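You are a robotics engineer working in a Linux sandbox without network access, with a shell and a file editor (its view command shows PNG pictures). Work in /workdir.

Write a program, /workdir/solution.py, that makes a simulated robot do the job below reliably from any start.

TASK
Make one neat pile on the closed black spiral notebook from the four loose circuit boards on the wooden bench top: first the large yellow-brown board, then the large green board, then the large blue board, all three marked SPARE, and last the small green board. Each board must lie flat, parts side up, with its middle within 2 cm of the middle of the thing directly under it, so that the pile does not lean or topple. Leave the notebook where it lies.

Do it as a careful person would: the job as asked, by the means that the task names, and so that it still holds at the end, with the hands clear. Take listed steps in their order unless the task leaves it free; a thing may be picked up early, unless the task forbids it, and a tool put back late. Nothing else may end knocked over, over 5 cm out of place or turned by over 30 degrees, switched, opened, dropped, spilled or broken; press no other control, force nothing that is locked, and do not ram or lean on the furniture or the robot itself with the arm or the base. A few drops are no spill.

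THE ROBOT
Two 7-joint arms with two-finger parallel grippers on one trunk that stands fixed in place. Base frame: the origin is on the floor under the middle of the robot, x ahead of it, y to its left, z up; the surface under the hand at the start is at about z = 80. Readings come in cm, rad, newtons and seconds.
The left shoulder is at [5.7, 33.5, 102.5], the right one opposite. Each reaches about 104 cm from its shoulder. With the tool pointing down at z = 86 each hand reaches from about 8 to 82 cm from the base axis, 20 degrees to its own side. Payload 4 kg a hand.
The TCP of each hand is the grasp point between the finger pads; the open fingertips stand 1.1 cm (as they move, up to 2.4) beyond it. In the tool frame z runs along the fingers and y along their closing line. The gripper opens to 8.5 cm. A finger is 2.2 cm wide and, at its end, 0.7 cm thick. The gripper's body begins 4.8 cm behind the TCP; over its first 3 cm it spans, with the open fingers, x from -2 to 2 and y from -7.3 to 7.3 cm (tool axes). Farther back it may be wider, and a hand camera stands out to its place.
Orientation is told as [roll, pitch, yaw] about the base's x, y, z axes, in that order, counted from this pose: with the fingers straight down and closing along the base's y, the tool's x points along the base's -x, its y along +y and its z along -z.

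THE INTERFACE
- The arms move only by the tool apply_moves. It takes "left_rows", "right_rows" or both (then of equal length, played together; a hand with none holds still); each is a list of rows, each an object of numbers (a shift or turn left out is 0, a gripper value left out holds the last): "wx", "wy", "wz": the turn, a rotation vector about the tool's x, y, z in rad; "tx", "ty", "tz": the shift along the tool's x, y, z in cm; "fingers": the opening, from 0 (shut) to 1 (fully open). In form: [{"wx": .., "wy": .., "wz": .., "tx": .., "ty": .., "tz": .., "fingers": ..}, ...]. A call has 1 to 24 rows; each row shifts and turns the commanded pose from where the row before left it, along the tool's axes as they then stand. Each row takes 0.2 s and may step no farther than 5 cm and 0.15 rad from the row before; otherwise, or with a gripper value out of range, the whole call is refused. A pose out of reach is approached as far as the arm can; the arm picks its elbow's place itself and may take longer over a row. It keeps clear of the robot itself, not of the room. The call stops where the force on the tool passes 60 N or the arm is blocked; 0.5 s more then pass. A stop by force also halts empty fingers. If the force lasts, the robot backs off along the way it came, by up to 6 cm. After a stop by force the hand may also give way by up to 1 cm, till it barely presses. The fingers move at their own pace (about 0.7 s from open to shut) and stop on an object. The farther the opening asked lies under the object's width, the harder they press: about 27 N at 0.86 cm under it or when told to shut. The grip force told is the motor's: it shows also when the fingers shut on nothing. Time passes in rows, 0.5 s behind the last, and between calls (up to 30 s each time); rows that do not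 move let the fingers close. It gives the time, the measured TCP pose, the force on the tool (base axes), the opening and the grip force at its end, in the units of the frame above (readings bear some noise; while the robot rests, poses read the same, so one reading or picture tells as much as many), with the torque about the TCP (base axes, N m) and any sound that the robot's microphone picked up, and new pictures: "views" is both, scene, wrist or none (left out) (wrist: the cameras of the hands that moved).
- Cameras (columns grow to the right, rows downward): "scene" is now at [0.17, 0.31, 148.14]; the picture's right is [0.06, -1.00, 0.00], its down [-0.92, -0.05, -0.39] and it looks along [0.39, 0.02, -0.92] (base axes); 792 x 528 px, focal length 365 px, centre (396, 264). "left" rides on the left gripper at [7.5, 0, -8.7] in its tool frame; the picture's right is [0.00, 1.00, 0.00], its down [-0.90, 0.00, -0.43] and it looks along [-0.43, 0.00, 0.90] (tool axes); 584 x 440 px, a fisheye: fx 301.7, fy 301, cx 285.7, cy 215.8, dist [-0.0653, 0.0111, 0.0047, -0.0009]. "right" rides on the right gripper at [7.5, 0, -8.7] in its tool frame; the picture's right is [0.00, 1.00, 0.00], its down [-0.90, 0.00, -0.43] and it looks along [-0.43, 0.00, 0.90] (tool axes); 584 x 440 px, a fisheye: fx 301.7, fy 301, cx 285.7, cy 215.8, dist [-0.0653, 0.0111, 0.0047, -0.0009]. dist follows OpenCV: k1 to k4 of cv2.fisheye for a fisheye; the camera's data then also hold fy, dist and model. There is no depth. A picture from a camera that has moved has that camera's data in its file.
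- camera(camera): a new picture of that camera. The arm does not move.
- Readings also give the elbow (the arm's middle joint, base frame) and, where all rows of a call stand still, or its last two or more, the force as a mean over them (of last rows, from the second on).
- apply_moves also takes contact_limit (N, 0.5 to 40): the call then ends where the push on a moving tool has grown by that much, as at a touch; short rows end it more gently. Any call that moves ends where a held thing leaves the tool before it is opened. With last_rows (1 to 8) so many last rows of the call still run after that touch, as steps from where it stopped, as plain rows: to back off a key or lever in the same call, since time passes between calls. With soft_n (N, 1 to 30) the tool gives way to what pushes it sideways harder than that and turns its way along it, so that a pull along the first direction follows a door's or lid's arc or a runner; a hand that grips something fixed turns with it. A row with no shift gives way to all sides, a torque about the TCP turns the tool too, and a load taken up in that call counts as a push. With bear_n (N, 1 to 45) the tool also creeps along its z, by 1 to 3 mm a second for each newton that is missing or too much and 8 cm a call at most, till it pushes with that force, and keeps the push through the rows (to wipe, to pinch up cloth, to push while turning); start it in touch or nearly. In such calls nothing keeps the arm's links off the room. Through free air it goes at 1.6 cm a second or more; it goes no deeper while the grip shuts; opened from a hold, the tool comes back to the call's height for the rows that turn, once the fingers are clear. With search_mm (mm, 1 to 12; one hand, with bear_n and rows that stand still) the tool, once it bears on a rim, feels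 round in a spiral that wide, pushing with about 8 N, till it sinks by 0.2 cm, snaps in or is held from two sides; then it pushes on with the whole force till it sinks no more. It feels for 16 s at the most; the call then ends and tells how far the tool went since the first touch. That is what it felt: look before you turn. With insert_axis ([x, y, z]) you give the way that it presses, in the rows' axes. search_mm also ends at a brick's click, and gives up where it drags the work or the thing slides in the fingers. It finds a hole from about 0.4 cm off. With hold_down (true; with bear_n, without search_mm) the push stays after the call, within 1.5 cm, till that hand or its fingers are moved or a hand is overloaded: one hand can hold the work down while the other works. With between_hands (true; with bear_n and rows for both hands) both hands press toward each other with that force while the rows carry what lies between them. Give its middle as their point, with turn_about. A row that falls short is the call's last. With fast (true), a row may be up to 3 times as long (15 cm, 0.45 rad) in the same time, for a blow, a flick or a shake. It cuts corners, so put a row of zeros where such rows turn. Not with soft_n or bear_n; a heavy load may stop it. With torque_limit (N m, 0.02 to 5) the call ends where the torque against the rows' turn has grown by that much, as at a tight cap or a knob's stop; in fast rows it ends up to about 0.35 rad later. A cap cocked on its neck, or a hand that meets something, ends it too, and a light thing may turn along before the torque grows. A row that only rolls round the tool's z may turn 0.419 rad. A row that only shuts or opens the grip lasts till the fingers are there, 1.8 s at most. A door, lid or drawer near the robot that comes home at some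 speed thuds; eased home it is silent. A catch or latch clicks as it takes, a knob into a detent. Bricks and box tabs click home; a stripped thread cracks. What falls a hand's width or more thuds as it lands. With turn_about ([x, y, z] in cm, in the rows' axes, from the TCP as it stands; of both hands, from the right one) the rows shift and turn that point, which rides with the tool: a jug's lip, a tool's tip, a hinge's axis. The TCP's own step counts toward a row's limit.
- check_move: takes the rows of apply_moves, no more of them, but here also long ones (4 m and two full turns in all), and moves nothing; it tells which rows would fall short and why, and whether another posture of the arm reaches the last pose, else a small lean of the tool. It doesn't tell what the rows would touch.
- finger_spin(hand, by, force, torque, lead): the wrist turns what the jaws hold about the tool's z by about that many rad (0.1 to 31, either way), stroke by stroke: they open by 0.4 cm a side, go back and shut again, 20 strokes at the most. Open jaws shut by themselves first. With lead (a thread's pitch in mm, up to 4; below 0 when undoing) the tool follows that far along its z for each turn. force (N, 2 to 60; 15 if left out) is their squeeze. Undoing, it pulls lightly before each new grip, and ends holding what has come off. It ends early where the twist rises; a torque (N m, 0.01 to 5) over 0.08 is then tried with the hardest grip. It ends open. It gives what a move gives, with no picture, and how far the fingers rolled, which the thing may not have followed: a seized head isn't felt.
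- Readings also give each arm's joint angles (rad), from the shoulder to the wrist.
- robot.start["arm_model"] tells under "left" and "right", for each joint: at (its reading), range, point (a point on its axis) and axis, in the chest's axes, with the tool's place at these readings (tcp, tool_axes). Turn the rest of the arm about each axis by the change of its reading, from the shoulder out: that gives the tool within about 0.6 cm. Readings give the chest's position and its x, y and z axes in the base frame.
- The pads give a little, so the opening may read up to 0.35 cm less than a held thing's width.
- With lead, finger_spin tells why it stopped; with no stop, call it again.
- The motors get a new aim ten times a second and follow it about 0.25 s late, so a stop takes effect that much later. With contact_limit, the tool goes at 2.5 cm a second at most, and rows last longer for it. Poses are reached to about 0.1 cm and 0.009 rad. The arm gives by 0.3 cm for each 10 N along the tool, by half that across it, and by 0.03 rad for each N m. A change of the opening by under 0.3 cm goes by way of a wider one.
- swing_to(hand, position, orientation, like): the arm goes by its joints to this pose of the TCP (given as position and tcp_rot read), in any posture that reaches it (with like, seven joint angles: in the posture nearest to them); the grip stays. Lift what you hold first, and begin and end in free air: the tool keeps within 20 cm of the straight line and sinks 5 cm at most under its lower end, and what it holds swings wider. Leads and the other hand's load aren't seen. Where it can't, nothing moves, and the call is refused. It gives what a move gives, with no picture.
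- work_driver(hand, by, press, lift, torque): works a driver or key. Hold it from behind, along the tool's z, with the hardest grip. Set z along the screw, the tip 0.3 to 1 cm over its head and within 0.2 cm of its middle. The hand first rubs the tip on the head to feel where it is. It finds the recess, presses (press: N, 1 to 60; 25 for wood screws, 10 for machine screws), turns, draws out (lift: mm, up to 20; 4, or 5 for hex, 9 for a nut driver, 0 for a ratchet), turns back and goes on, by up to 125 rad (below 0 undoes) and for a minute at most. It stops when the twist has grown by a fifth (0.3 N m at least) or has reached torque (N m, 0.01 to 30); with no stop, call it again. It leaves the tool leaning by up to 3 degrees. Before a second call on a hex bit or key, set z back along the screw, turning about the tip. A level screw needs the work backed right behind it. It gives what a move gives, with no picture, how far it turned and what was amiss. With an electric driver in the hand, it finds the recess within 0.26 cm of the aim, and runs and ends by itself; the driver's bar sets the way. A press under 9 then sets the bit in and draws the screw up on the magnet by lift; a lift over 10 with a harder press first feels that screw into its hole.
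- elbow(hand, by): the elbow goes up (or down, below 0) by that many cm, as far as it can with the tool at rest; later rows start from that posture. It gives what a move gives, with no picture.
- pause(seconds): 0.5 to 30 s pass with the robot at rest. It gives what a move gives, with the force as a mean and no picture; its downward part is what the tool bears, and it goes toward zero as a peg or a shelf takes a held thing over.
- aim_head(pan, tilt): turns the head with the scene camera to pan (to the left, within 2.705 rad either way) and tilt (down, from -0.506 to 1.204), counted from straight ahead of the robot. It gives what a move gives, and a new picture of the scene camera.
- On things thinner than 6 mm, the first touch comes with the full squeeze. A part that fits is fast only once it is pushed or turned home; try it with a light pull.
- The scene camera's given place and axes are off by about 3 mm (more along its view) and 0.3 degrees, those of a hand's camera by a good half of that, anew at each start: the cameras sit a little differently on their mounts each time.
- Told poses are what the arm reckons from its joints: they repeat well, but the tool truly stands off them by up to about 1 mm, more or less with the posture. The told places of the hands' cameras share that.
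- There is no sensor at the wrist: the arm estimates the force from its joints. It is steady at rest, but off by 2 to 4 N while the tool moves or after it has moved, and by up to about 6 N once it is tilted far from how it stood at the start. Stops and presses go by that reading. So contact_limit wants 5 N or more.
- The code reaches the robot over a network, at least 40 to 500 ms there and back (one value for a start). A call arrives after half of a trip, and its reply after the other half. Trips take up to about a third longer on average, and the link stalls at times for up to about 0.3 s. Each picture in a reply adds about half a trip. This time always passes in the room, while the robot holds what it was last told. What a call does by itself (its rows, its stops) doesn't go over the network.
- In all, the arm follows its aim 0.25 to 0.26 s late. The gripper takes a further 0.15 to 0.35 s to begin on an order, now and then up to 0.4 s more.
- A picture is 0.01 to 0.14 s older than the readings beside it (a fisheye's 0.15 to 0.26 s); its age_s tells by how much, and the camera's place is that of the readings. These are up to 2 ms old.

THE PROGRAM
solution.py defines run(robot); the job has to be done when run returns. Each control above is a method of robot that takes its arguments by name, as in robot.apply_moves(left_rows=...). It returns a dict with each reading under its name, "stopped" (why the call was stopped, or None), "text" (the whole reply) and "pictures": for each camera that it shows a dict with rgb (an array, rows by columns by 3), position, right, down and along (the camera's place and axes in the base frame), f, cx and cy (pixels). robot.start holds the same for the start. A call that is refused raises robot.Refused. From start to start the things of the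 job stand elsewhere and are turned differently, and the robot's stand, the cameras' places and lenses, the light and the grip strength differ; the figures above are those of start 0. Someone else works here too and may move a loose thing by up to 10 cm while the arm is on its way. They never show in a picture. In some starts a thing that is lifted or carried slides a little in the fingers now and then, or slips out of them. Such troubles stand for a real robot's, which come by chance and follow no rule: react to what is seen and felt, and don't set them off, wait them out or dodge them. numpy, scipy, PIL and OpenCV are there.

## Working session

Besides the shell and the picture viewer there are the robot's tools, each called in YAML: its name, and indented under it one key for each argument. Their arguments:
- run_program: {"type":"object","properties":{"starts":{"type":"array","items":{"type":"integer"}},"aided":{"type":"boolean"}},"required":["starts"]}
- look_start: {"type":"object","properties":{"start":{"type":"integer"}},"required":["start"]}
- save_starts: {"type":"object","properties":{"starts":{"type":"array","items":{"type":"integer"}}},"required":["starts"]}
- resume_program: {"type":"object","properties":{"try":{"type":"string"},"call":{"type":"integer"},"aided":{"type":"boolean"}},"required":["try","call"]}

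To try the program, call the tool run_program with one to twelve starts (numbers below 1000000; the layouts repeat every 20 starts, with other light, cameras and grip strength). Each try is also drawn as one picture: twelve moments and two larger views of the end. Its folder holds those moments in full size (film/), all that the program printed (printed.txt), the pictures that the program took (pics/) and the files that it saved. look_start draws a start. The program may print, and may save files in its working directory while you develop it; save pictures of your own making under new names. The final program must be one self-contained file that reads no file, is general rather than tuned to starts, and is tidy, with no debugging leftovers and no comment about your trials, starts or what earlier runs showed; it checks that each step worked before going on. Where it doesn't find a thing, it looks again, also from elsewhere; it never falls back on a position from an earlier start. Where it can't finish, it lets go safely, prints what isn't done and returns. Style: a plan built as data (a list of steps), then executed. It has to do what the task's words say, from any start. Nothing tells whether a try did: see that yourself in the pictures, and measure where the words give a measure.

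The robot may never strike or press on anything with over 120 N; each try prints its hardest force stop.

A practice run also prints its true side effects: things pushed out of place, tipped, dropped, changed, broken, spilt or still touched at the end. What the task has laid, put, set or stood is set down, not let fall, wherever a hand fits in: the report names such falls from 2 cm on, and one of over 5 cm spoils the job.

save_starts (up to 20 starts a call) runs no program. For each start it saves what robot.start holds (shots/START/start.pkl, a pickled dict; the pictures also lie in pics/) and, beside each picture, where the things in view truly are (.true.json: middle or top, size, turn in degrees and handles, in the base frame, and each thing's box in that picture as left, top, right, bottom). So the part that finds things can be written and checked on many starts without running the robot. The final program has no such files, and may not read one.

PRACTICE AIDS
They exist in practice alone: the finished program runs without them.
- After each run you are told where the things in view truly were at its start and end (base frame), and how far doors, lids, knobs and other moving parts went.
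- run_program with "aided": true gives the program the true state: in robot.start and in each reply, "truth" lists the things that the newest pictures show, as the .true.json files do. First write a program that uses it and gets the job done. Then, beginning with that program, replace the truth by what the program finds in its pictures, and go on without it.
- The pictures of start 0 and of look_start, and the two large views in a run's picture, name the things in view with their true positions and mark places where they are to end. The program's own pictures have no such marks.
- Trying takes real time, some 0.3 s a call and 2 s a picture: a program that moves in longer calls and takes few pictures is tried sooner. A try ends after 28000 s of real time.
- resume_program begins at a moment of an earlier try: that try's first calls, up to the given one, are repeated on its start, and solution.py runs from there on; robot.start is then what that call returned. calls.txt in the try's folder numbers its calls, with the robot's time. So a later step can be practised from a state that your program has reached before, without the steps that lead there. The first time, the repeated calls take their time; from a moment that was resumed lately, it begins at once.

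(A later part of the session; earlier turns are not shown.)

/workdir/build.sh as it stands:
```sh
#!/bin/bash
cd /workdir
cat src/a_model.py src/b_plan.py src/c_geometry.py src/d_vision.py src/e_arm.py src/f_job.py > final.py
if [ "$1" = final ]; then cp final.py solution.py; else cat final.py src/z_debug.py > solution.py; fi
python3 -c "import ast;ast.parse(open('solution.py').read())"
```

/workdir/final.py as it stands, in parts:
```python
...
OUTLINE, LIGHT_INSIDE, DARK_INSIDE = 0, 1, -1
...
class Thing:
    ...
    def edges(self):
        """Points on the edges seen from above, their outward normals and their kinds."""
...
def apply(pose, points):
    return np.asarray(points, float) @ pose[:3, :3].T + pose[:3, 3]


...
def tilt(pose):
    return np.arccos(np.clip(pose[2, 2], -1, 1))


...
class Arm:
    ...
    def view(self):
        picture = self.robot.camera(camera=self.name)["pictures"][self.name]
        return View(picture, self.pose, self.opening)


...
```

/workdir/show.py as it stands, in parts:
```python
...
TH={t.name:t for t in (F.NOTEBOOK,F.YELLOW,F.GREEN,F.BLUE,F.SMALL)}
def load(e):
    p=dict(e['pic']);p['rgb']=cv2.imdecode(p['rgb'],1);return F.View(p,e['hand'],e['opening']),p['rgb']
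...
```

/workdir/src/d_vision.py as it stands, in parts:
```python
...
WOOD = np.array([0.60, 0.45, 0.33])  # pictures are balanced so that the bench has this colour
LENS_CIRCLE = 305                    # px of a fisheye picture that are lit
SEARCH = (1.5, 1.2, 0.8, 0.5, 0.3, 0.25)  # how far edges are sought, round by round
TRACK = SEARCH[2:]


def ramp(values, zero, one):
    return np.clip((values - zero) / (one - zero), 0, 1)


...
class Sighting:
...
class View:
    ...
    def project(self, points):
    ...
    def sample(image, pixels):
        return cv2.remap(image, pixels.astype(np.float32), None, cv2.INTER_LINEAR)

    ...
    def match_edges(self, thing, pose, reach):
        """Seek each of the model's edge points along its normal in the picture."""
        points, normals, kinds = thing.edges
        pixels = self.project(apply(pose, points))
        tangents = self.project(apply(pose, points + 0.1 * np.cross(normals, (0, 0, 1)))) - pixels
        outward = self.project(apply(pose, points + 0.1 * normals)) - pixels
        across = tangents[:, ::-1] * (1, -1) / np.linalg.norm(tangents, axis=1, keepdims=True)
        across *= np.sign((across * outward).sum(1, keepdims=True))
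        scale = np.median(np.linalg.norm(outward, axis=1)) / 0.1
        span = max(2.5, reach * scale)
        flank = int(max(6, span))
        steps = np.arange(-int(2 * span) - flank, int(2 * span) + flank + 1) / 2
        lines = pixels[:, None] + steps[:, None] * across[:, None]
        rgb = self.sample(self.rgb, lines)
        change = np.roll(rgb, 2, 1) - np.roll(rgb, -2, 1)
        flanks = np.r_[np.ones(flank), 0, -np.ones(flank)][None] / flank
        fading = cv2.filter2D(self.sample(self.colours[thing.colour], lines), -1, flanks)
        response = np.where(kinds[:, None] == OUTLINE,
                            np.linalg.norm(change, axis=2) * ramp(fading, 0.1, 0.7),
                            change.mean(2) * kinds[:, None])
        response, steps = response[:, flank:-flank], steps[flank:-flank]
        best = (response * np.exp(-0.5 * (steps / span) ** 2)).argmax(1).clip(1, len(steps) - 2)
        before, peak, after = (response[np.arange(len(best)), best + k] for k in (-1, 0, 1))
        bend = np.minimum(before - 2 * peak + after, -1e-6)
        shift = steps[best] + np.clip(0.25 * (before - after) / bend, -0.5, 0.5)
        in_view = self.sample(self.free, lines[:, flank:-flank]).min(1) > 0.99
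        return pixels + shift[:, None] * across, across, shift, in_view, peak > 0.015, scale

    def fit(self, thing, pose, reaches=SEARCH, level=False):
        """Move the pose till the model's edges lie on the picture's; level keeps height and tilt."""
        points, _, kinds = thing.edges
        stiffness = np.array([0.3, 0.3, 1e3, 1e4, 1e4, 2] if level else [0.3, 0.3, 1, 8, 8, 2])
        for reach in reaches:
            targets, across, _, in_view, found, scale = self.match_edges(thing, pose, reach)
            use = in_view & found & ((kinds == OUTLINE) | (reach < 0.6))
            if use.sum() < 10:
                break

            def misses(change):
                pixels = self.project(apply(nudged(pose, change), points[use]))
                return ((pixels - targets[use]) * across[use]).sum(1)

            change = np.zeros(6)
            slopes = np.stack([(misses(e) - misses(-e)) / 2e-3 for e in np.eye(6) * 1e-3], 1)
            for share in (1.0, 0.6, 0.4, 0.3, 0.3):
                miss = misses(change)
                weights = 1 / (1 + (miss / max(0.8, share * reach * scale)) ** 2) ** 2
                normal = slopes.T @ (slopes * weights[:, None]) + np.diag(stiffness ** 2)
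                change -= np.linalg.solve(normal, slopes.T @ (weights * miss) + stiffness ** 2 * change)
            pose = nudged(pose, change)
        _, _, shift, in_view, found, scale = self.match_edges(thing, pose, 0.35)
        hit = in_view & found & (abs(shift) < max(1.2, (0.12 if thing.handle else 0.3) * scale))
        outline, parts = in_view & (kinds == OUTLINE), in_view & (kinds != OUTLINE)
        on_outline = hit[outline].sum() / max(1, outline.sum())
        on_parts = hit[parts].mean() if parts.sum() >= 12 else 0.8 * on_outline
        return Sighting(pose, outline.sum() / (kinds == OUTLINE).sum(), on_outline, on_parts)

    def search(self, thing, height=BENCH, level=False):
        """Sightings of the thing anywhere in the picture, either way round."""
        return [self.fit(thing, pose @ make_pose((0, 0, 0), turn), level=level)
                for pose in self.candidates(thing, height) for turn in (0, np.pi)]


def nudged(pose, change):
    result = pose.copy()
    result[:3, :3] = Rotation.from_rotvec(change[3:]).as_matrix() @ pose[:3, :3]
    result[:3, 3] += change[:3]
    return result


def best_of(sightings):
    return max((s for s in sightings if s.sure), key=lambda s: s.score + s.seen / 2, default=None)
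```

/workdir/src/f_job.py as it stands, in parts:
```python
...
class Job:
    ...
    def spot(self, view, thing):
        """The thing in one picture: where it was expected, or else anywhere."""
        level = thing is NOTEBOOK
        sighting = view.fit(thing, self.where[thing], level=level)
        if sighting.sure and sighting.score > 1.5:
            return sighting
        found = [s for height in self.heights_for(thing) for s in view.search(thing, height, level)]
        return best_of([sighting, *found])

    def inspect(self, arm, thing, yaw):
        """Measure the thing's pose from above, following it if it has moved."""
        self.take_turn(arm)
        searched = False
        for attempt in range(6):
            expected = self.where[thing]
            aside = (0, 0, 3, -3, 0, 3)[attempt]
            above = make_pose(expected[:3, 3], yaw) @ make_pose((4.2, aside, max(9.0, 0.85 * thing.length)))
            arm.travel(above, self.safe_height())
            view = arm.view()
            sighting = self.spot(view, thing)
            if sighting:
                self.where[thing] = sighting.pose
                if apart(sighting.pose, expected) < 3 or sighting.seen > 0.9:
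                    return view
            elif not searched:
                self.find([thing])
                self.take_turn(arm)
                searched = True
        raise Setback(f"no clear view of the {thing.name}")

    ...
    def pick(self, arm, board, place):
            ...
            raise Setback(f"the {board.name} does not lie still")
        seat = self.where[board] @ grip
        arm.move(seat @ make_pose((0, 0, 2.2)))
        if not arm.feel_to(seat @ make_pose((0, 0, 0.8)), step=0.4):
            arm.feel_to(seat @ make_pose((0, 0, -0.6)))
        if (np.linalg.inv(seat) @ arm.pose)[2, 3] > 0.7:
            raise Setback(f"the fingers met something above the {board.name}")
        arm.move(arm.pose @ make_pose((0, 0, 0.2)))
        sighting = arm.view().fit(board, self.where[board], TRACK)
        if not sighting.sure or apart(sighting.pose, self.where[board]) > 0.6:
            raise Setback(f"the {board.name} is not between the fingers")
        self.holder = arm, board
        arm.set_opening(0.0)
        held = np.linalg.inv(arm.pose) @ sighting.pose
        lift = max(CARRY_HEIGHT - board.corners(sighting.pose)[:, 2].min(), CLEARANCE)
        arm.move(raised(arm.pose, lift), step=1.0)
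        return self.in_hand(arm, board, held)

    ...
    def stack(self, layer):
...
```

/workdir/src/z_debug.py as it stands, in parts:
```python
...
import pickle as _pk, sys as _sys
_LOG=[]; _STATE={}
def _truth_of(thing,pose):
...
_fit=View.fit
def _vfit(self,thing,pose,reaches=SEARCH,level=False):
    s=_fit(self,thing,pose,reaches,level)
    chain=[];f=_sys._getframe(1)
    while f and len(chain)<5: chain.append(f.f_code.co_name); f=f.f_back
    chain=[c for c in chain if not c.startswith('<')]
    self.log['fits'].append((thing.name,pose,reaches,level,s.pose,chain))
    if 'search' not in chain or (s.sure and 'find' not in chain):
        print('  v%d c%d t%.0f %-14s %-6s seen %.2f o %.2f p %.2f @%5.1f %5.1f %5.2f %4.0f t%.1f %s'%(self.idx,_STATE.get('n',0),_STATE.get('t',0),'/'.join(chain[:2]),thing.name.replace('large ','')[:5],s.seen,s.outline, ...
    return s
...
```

View /workdir/pics/b.png

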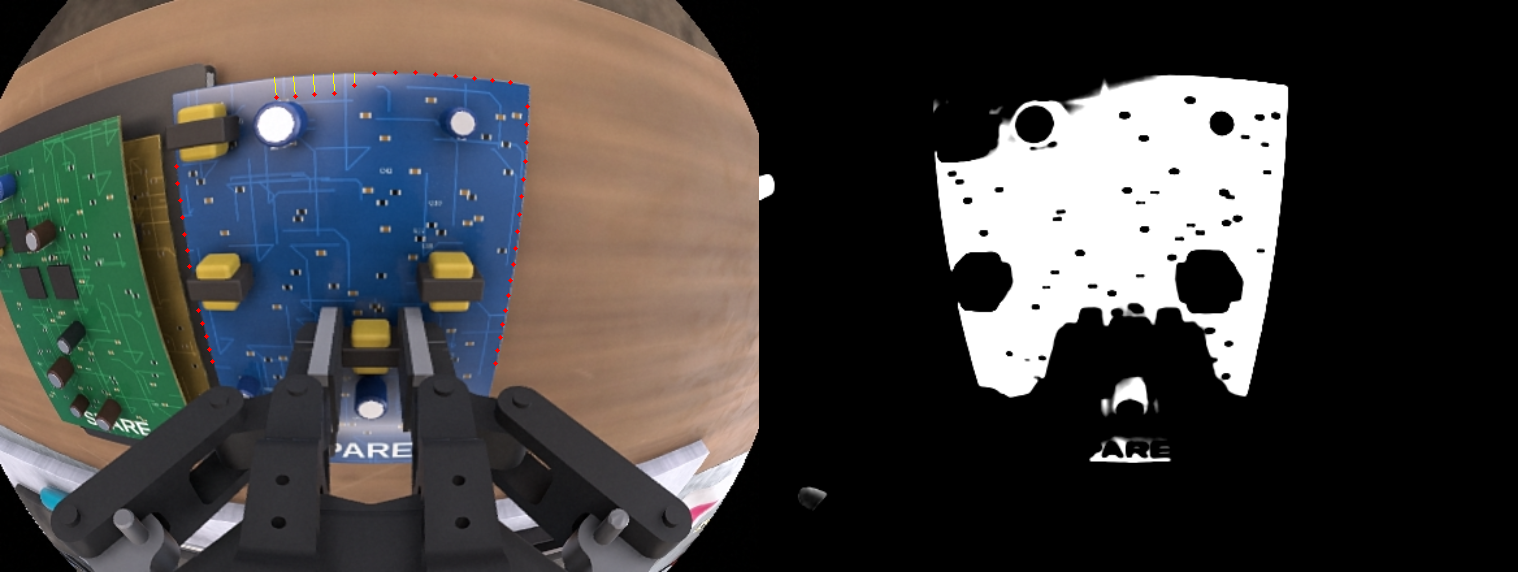

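```bash
cd /workdir; python3 - <<'E'
s=open('src/d_vision.py').read()
s=s.replace('''SEARCH = (1.5, 1.2, 0.8, 0.5, 0.3, 0.25)  # how far edges are sought, round by round
TRACK = SEARCH[2:]
''','''# How firmly a round of fitting keeps x, y, z and the turns about them.
LEVEL = np.array([0.3, 0.3, 1e3, 1e4, 1e4, 2])
FIRM = np.array([0.3, 0.3, 15, 150, 150, 2])
LOOSE = np.array([0.3, 0.3, 2, 15, 15, 2])
# Ways to fit, from near to far; each round tells how far edges are sought, and how firmly.
FINISH = ((0.4, LOOSE), (0.3, LOOSE), (0.25, LOOSE))
SCHEDULES = (((0.5, FIRM), *FINISH),
             ((1.5, LEVEL), (0.9, LEVEL), (0.5, FIRM), *FINISH),
             ((1.5, FIRM), (1.2, LOOSE), (0.9, LOOSE), (0.6, LOOSE), *FINISH))
''')
a=s.index("        flanks = np.r_["); b=s.index("        response, steps = response[")
s=s[:a]+'''        own = self.sample(self.colours[thing.colour], lines)
        inner = np.r_[np.ones(flank - 1) / (flank - 1), np.zeros(flank + 2)][None]
        inside, outside = cv2.filter2D(own, -1, inner), cv2.filter2D(own, -1, inner[:, ::-1])
        border = np.linalg.norm(change, axis=2) * (0.25 + 0.75 * inside) * ramp(outside, 0.8, 0.2)
        value = rgb.max(2)
        contrast = (np.roll(value, 2, 1) - np.roll(value, -2, 1)) * kinds[:, None]
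        response = np.where(kinds[:, None] == OUTLINE, border, contrast)
'''+s[b:]
a=s.index("    def fit("); b=s.index("    def search(")
s=s[:a]+'''    def improve(self, thing, pose, reach, stiffness):
        """One round of moving the pose so that the model's edges lie on the picture's."""
        points, _, kinds = thing.edges
        targets, across, _, in_view, found, scale = self.match_edges(thing, pose, reach)
        use = in_view & found & ((kinds == OUTLINE) | (reach <= 0.6))
        if use.sum() < 10:
            return pose

        def misses(change):
            pixels = self.project(apply(nudged(pose, change), points[use]))
            return ((pixels - targets[use]) * across[use]).sum(1)

        slopes = np.stack([(misses(e) - misses(-e)) / 2e-3 for e in np.eye(6) * 1e-3], 1)
        start, change = misses(np.zeros(6)), np.zeros(6)
        for share in (0.8, 0.6, 0.4, 0.3, 0.25, 0.25):
            miss = start + slopes @ change
            weights = 1 / (1 + (miss / max(0.8, share * reach * scale)) ** 2) ** 2
            normal = slopes.T @ (slopes * weights[:, None]) + np.diag(stiffness ** 2)
            change = -np.linalg.solve(normal, slopes.T @ (weights * start))
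        return nudged(pose, change)

    def rate(self, thing, pose):
        _, _, shift, in_view, found, scale = self.match_edges(thing, pose, 0.35)
        hit = found & (abs(shift) < max(1.2, (0.12 if thing.handle else 0.3) * scale))
        is_outline = thing.edges[2] == OUTLINE
        outline, parts = in_view & is_outline, in_view & ~is_outline
        on_outline = hit[outline].sum() / max(1, outline.sum())
        on_parts = hit[parts].mean() if parts.sum() >= 12 else 0.8 * on_outline
        return Sighting(pose, outline.sum() / is_outline.sum(), on_outline, on_parts)

    def fit(self, thing, guess, level=False):
        """The best sighting of the thing near a guess; level keeps its height and tilt."""
        sightings = []
        for schedule in SCHEDULES[:2] if level else SCHEDULES:
            pose = guess
            for reach, stiffness in schedule:
                pose = self.improve(thing, pose, reach, LEVEL if level else stiffness)
            sightings.append(self.rate(thing, pose))
            if sightings[-1].score > GOOD:
                break
        return max(sightings, key=lambda s: s.score)

'''+s[b:]
s=s.replace("LENS_CIRCLE = 305 ","GOOD = 1.65                          # the score of a sighting that needs no second thought\nLENS_CIRCLE = 305 ")
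open('src/d_vision.py','w').write(s)
s=open('src/f_job.py').read()
s=s.replace('''        view = arm.view()
        sighting = best_of([view.fit(board, arm.pose @ expected, reaches) for reaches in (TRACK, SEARCH)])
        if not sighting:
''','''        sighting = arm.view().fit(board, arm.pose @ expected)
        if not sighting.sure:
''').replace("self.where[board], TRACK)","self.where[board])").replace("sighting.score > 1.5","sighting.score > GOOD")
open('src/f_job.py','w').write(s)
s=open('src/z_debug.py').read()
s=s.replace("def _vfit(self,thing,pose,reaches=SEARCH,level=False):\n    s=_fit(self,thing,pose,reaches,level)","def _vfit(self,thing,pose,level=False):\n    s=_fit(self,thing,pose,level); reaches=None")
s=s.replace("_LOG=[]; _STATE={}","_LOG=[]; _STATE={}; _DEV=open('dev.txt','w'); _print=print\ndef print(*a):\n    _print(*a,file=_DEV,flush=True)\n    if not str(a[0]).startswith('  '): _print(*[str(x)[:110] for x in a])")
open('src/z_debug.py','w').write(s)
E
./build.sh
cat > ev1.py <<'E'
# refit every logged view from a perturbed true-ish pose
from show import *
import glob,collections,time
rng=np.random.default_rng(0)
st=collections.defaultdict(list);bad=[]
t0=time.time()
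for run in sys.argv[1:]:
  for f in sorted(glob.glob(f'runs/{run}*/log.pkl')):
    for i,e in enumerate(pickle.load(open(f,'rb'))):
        if not e['fits'] or not e['truth'] or 'find' in e['fits'][0][5]: continue
        name,pose,_,level,_,ch=e['fits'][0]; th=TH[name]
        T=e['truth']; T=T['things'] if isinstance(T,dict) else T
        nm={'notebook':'notebook','small green board':'scrap'}.get(name,'spare c')
        T=[t for t in T if nm in t['name']]
        if not T: continue
        c=F.apply(pose,(0,0,th.top/2)); t=min(T,key=lambda t:np.linalg.norm(c-t['centre']))
        if np.linalg.norm(c-t['centre'])>1.3: continue
        v,rgb=load(e)
        for pert in (0,1):
            g=F.nudged(pose,pert*rng.uniform(-1,1,6)*[.8,.8,0 if level else .4,0 if level else .08,0 if level else .08,.06])
            s=v.fit(th,g,level); er=F.apply(s.pose,(0,0,th.top/2))-t['centre']; et=np.degrees(F.tilt(s.pose))-t['tilt']
            st[(name[:11],ch[0]+'/'+ch[1][:4] if ch[0]=='spot' else 'close',pert)].append((np.hypot(*er[:2]),abs(er[2]),abs(et),s.outline,s.parts,s.sure))
            if not s.sure or np.hypot(*er[:2])>.55 or abs(er[2])>.6 or abs(et)>3.5: bad.append('%s v%d %s %s p%d o%.2f p%.2f sure%d %s %.1f'%(f.split('/')[1],i,name[:11],ch[0],pert,s.outline,s.parts,s.sure,er.round(2),et))
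for k,a in sorted(st.items()):
    a=np.array(a,float)
    if k[2]: print(k,len(a),'xy %.2f/%.2f z %.2f/%.2f tilt %.1f/%.1f o %.2f/%.2f p %.2f/%.2f'%(np.median(a[:,0]),a[:,0].max(),np.median(a[:,1]),a[:,1].max(),np.median(a[:,2]),a[:,2].max(),np.median(a[:,3]),a[:,3].min(),np.median(a[:,4]),a[:,4].min()))
print(len(bad),'bad',time.time()-t0);print('\n'.join(bad[:25]))
E
python3 ev1.py 007 008; tail -22 runs/008_start3/calls.txt | head -9; python3 -c "
import pickle
for s in range(20):
    d=pickle.load(open(f'shots/{s}/start.pkl','rb')); print(s,d['left_joint angles'],d['right_joint angles'])" | head -8
```

```text
('large blue ', 'close', 1) 27 xy 0.13/0.21 z 0.21/0.27 tilt 0.1/0.9 o 0.91/0.89 p 0.88/0.81
('large blue ', 'spot/insp', 1) 38 xy 0.20/0.25 z 0.29/0.36 tilt 0.3/0.5 o 0.98/0.95 p 0.91/0.82
('large blue ', 'spot/pick', 1) 19 xy 0.14/0.18 z 0.24/0.28 tilt 0.1/0.4 o 0.92/0.89 p 0.87/0.84
('large green', 'close', 1) 21 xy 0.12/0.17 z 0.16/0.28 tilt 0.3/1.1 o 0.97/0.94 p 0.93/0.74
('large green', 'spot/insp', 1) 29 xy 0.19/0.25 z 0.26/0.39 tilt 0.6/0.9 o 0.99/0.92 p 0.96/0.87
('large green', 'spot/pick', 1) 6 xy 0.14/0.16 z 0.24/0.27 tilt 0.3/0.5 o 0.98/0.98 p 0.93/0.90
('large yello', 'close', 1) 27 xy 0.16/0.35 z 0.25/0.34 tilt 0.4/0.7 o 0.98/0.91 p 0.89/0.81
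('large yello', 'spot/insp', 1) 17 xy 0.17/0.31 z 0.19/0.31 tilt 0.3/0.6 o 1.00/0.99 p 1.00/0.97
('large yello', 'spot/pick', 1) 6 xy 0.15/0.28 z 0.23/0.32 tilt 0.4/0.5 o 0.99/0.95 p 0.93/0.91
('notebook', 'spot/insp', 1) 6 xy 0.33/0.43 z 0.02/0.03 tilt 0.0/0.0 o 1.00/0.99 p 0.80/0.79
('small green', 'close', 1) 27 xy 0.11/0.21 z 0.18/0.28 tilt 1.2/1.7 o 0.98/0.95 p 0.79/0.76
('small green', 'spot/insp', 1) 21 xy 0.18/0.23 z 0.13/0.17 tilt 1.4/2.1 o 0.99/0.95 p 0.82/0.73
('small green', 'spot/pick', 1) 18 xy 0.15/0.21 z 0.20/0.24 tilt 0.8/2.7 o 0.98/0.97 p 0.74/0.65
0 bad 8.430268287658691

44 61.9 s camera
45 63.4 s apply_moves
46 65.0 s apply_moves
47 66.1 s apply_moves
48 67.7 s apply_moves
49 68.0 s camera
50 71.6 s apply_moves
51 73.9 s apply_moves
52 75.0 s apply_moves
0 [-0.49, 0.543, -1.127, 1.496, 0.492, 1.41, 2.485] [0.024, 0.565, -0.651, 1.274, 0.335, 1.41, 2.491]
1 [-0.522, 0.562, -0.923, 1.482, 0.454, 1.323, 2.702] [-0.098, 0.529, -0.747, 1.306, 0.354, 1.436, 2.517]
2 [-0.543, 0.527, -1.065, 1.396, 0.457, 1.478, 2.639] [0.38, 0.38, -0.278, 1.285, 0.103, 1.491, 2.496]
3 [0.757, 0.421, 1.112, 1.689, -0.393, 1.279, -2.705] [0.024, 0.571, -0.616, 1.349, 0.328, 1.323, 2.498]
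4 [-0.049, 0.548, -0.686, 1.351, 0.344, 1.363, 2.506] [-0.157, 0.253, -0.717, 1.447, 0.166, 1.503, 2.587]
5 [0.604, 0.515, 1.061, 1.419, -0.447, 1.466, -2.693] [0.654, 0.276, -0.113, 1.417, 0.031, 1.45, 2.374]
6 [-0.586, 0.464, -1.438, 1.501, 0.459, 1.576, 2.306] [-0.586, 0.363, -1.278, 1.56, 0.349, 1.477, 2.438]
7 [-0.089, 0.208, -0.559, 1.532, 0.112, 1.433, 2.665] [-0.141, 0.323, -0.766, 1.538, 0.225, 1.372, 2.496]
```

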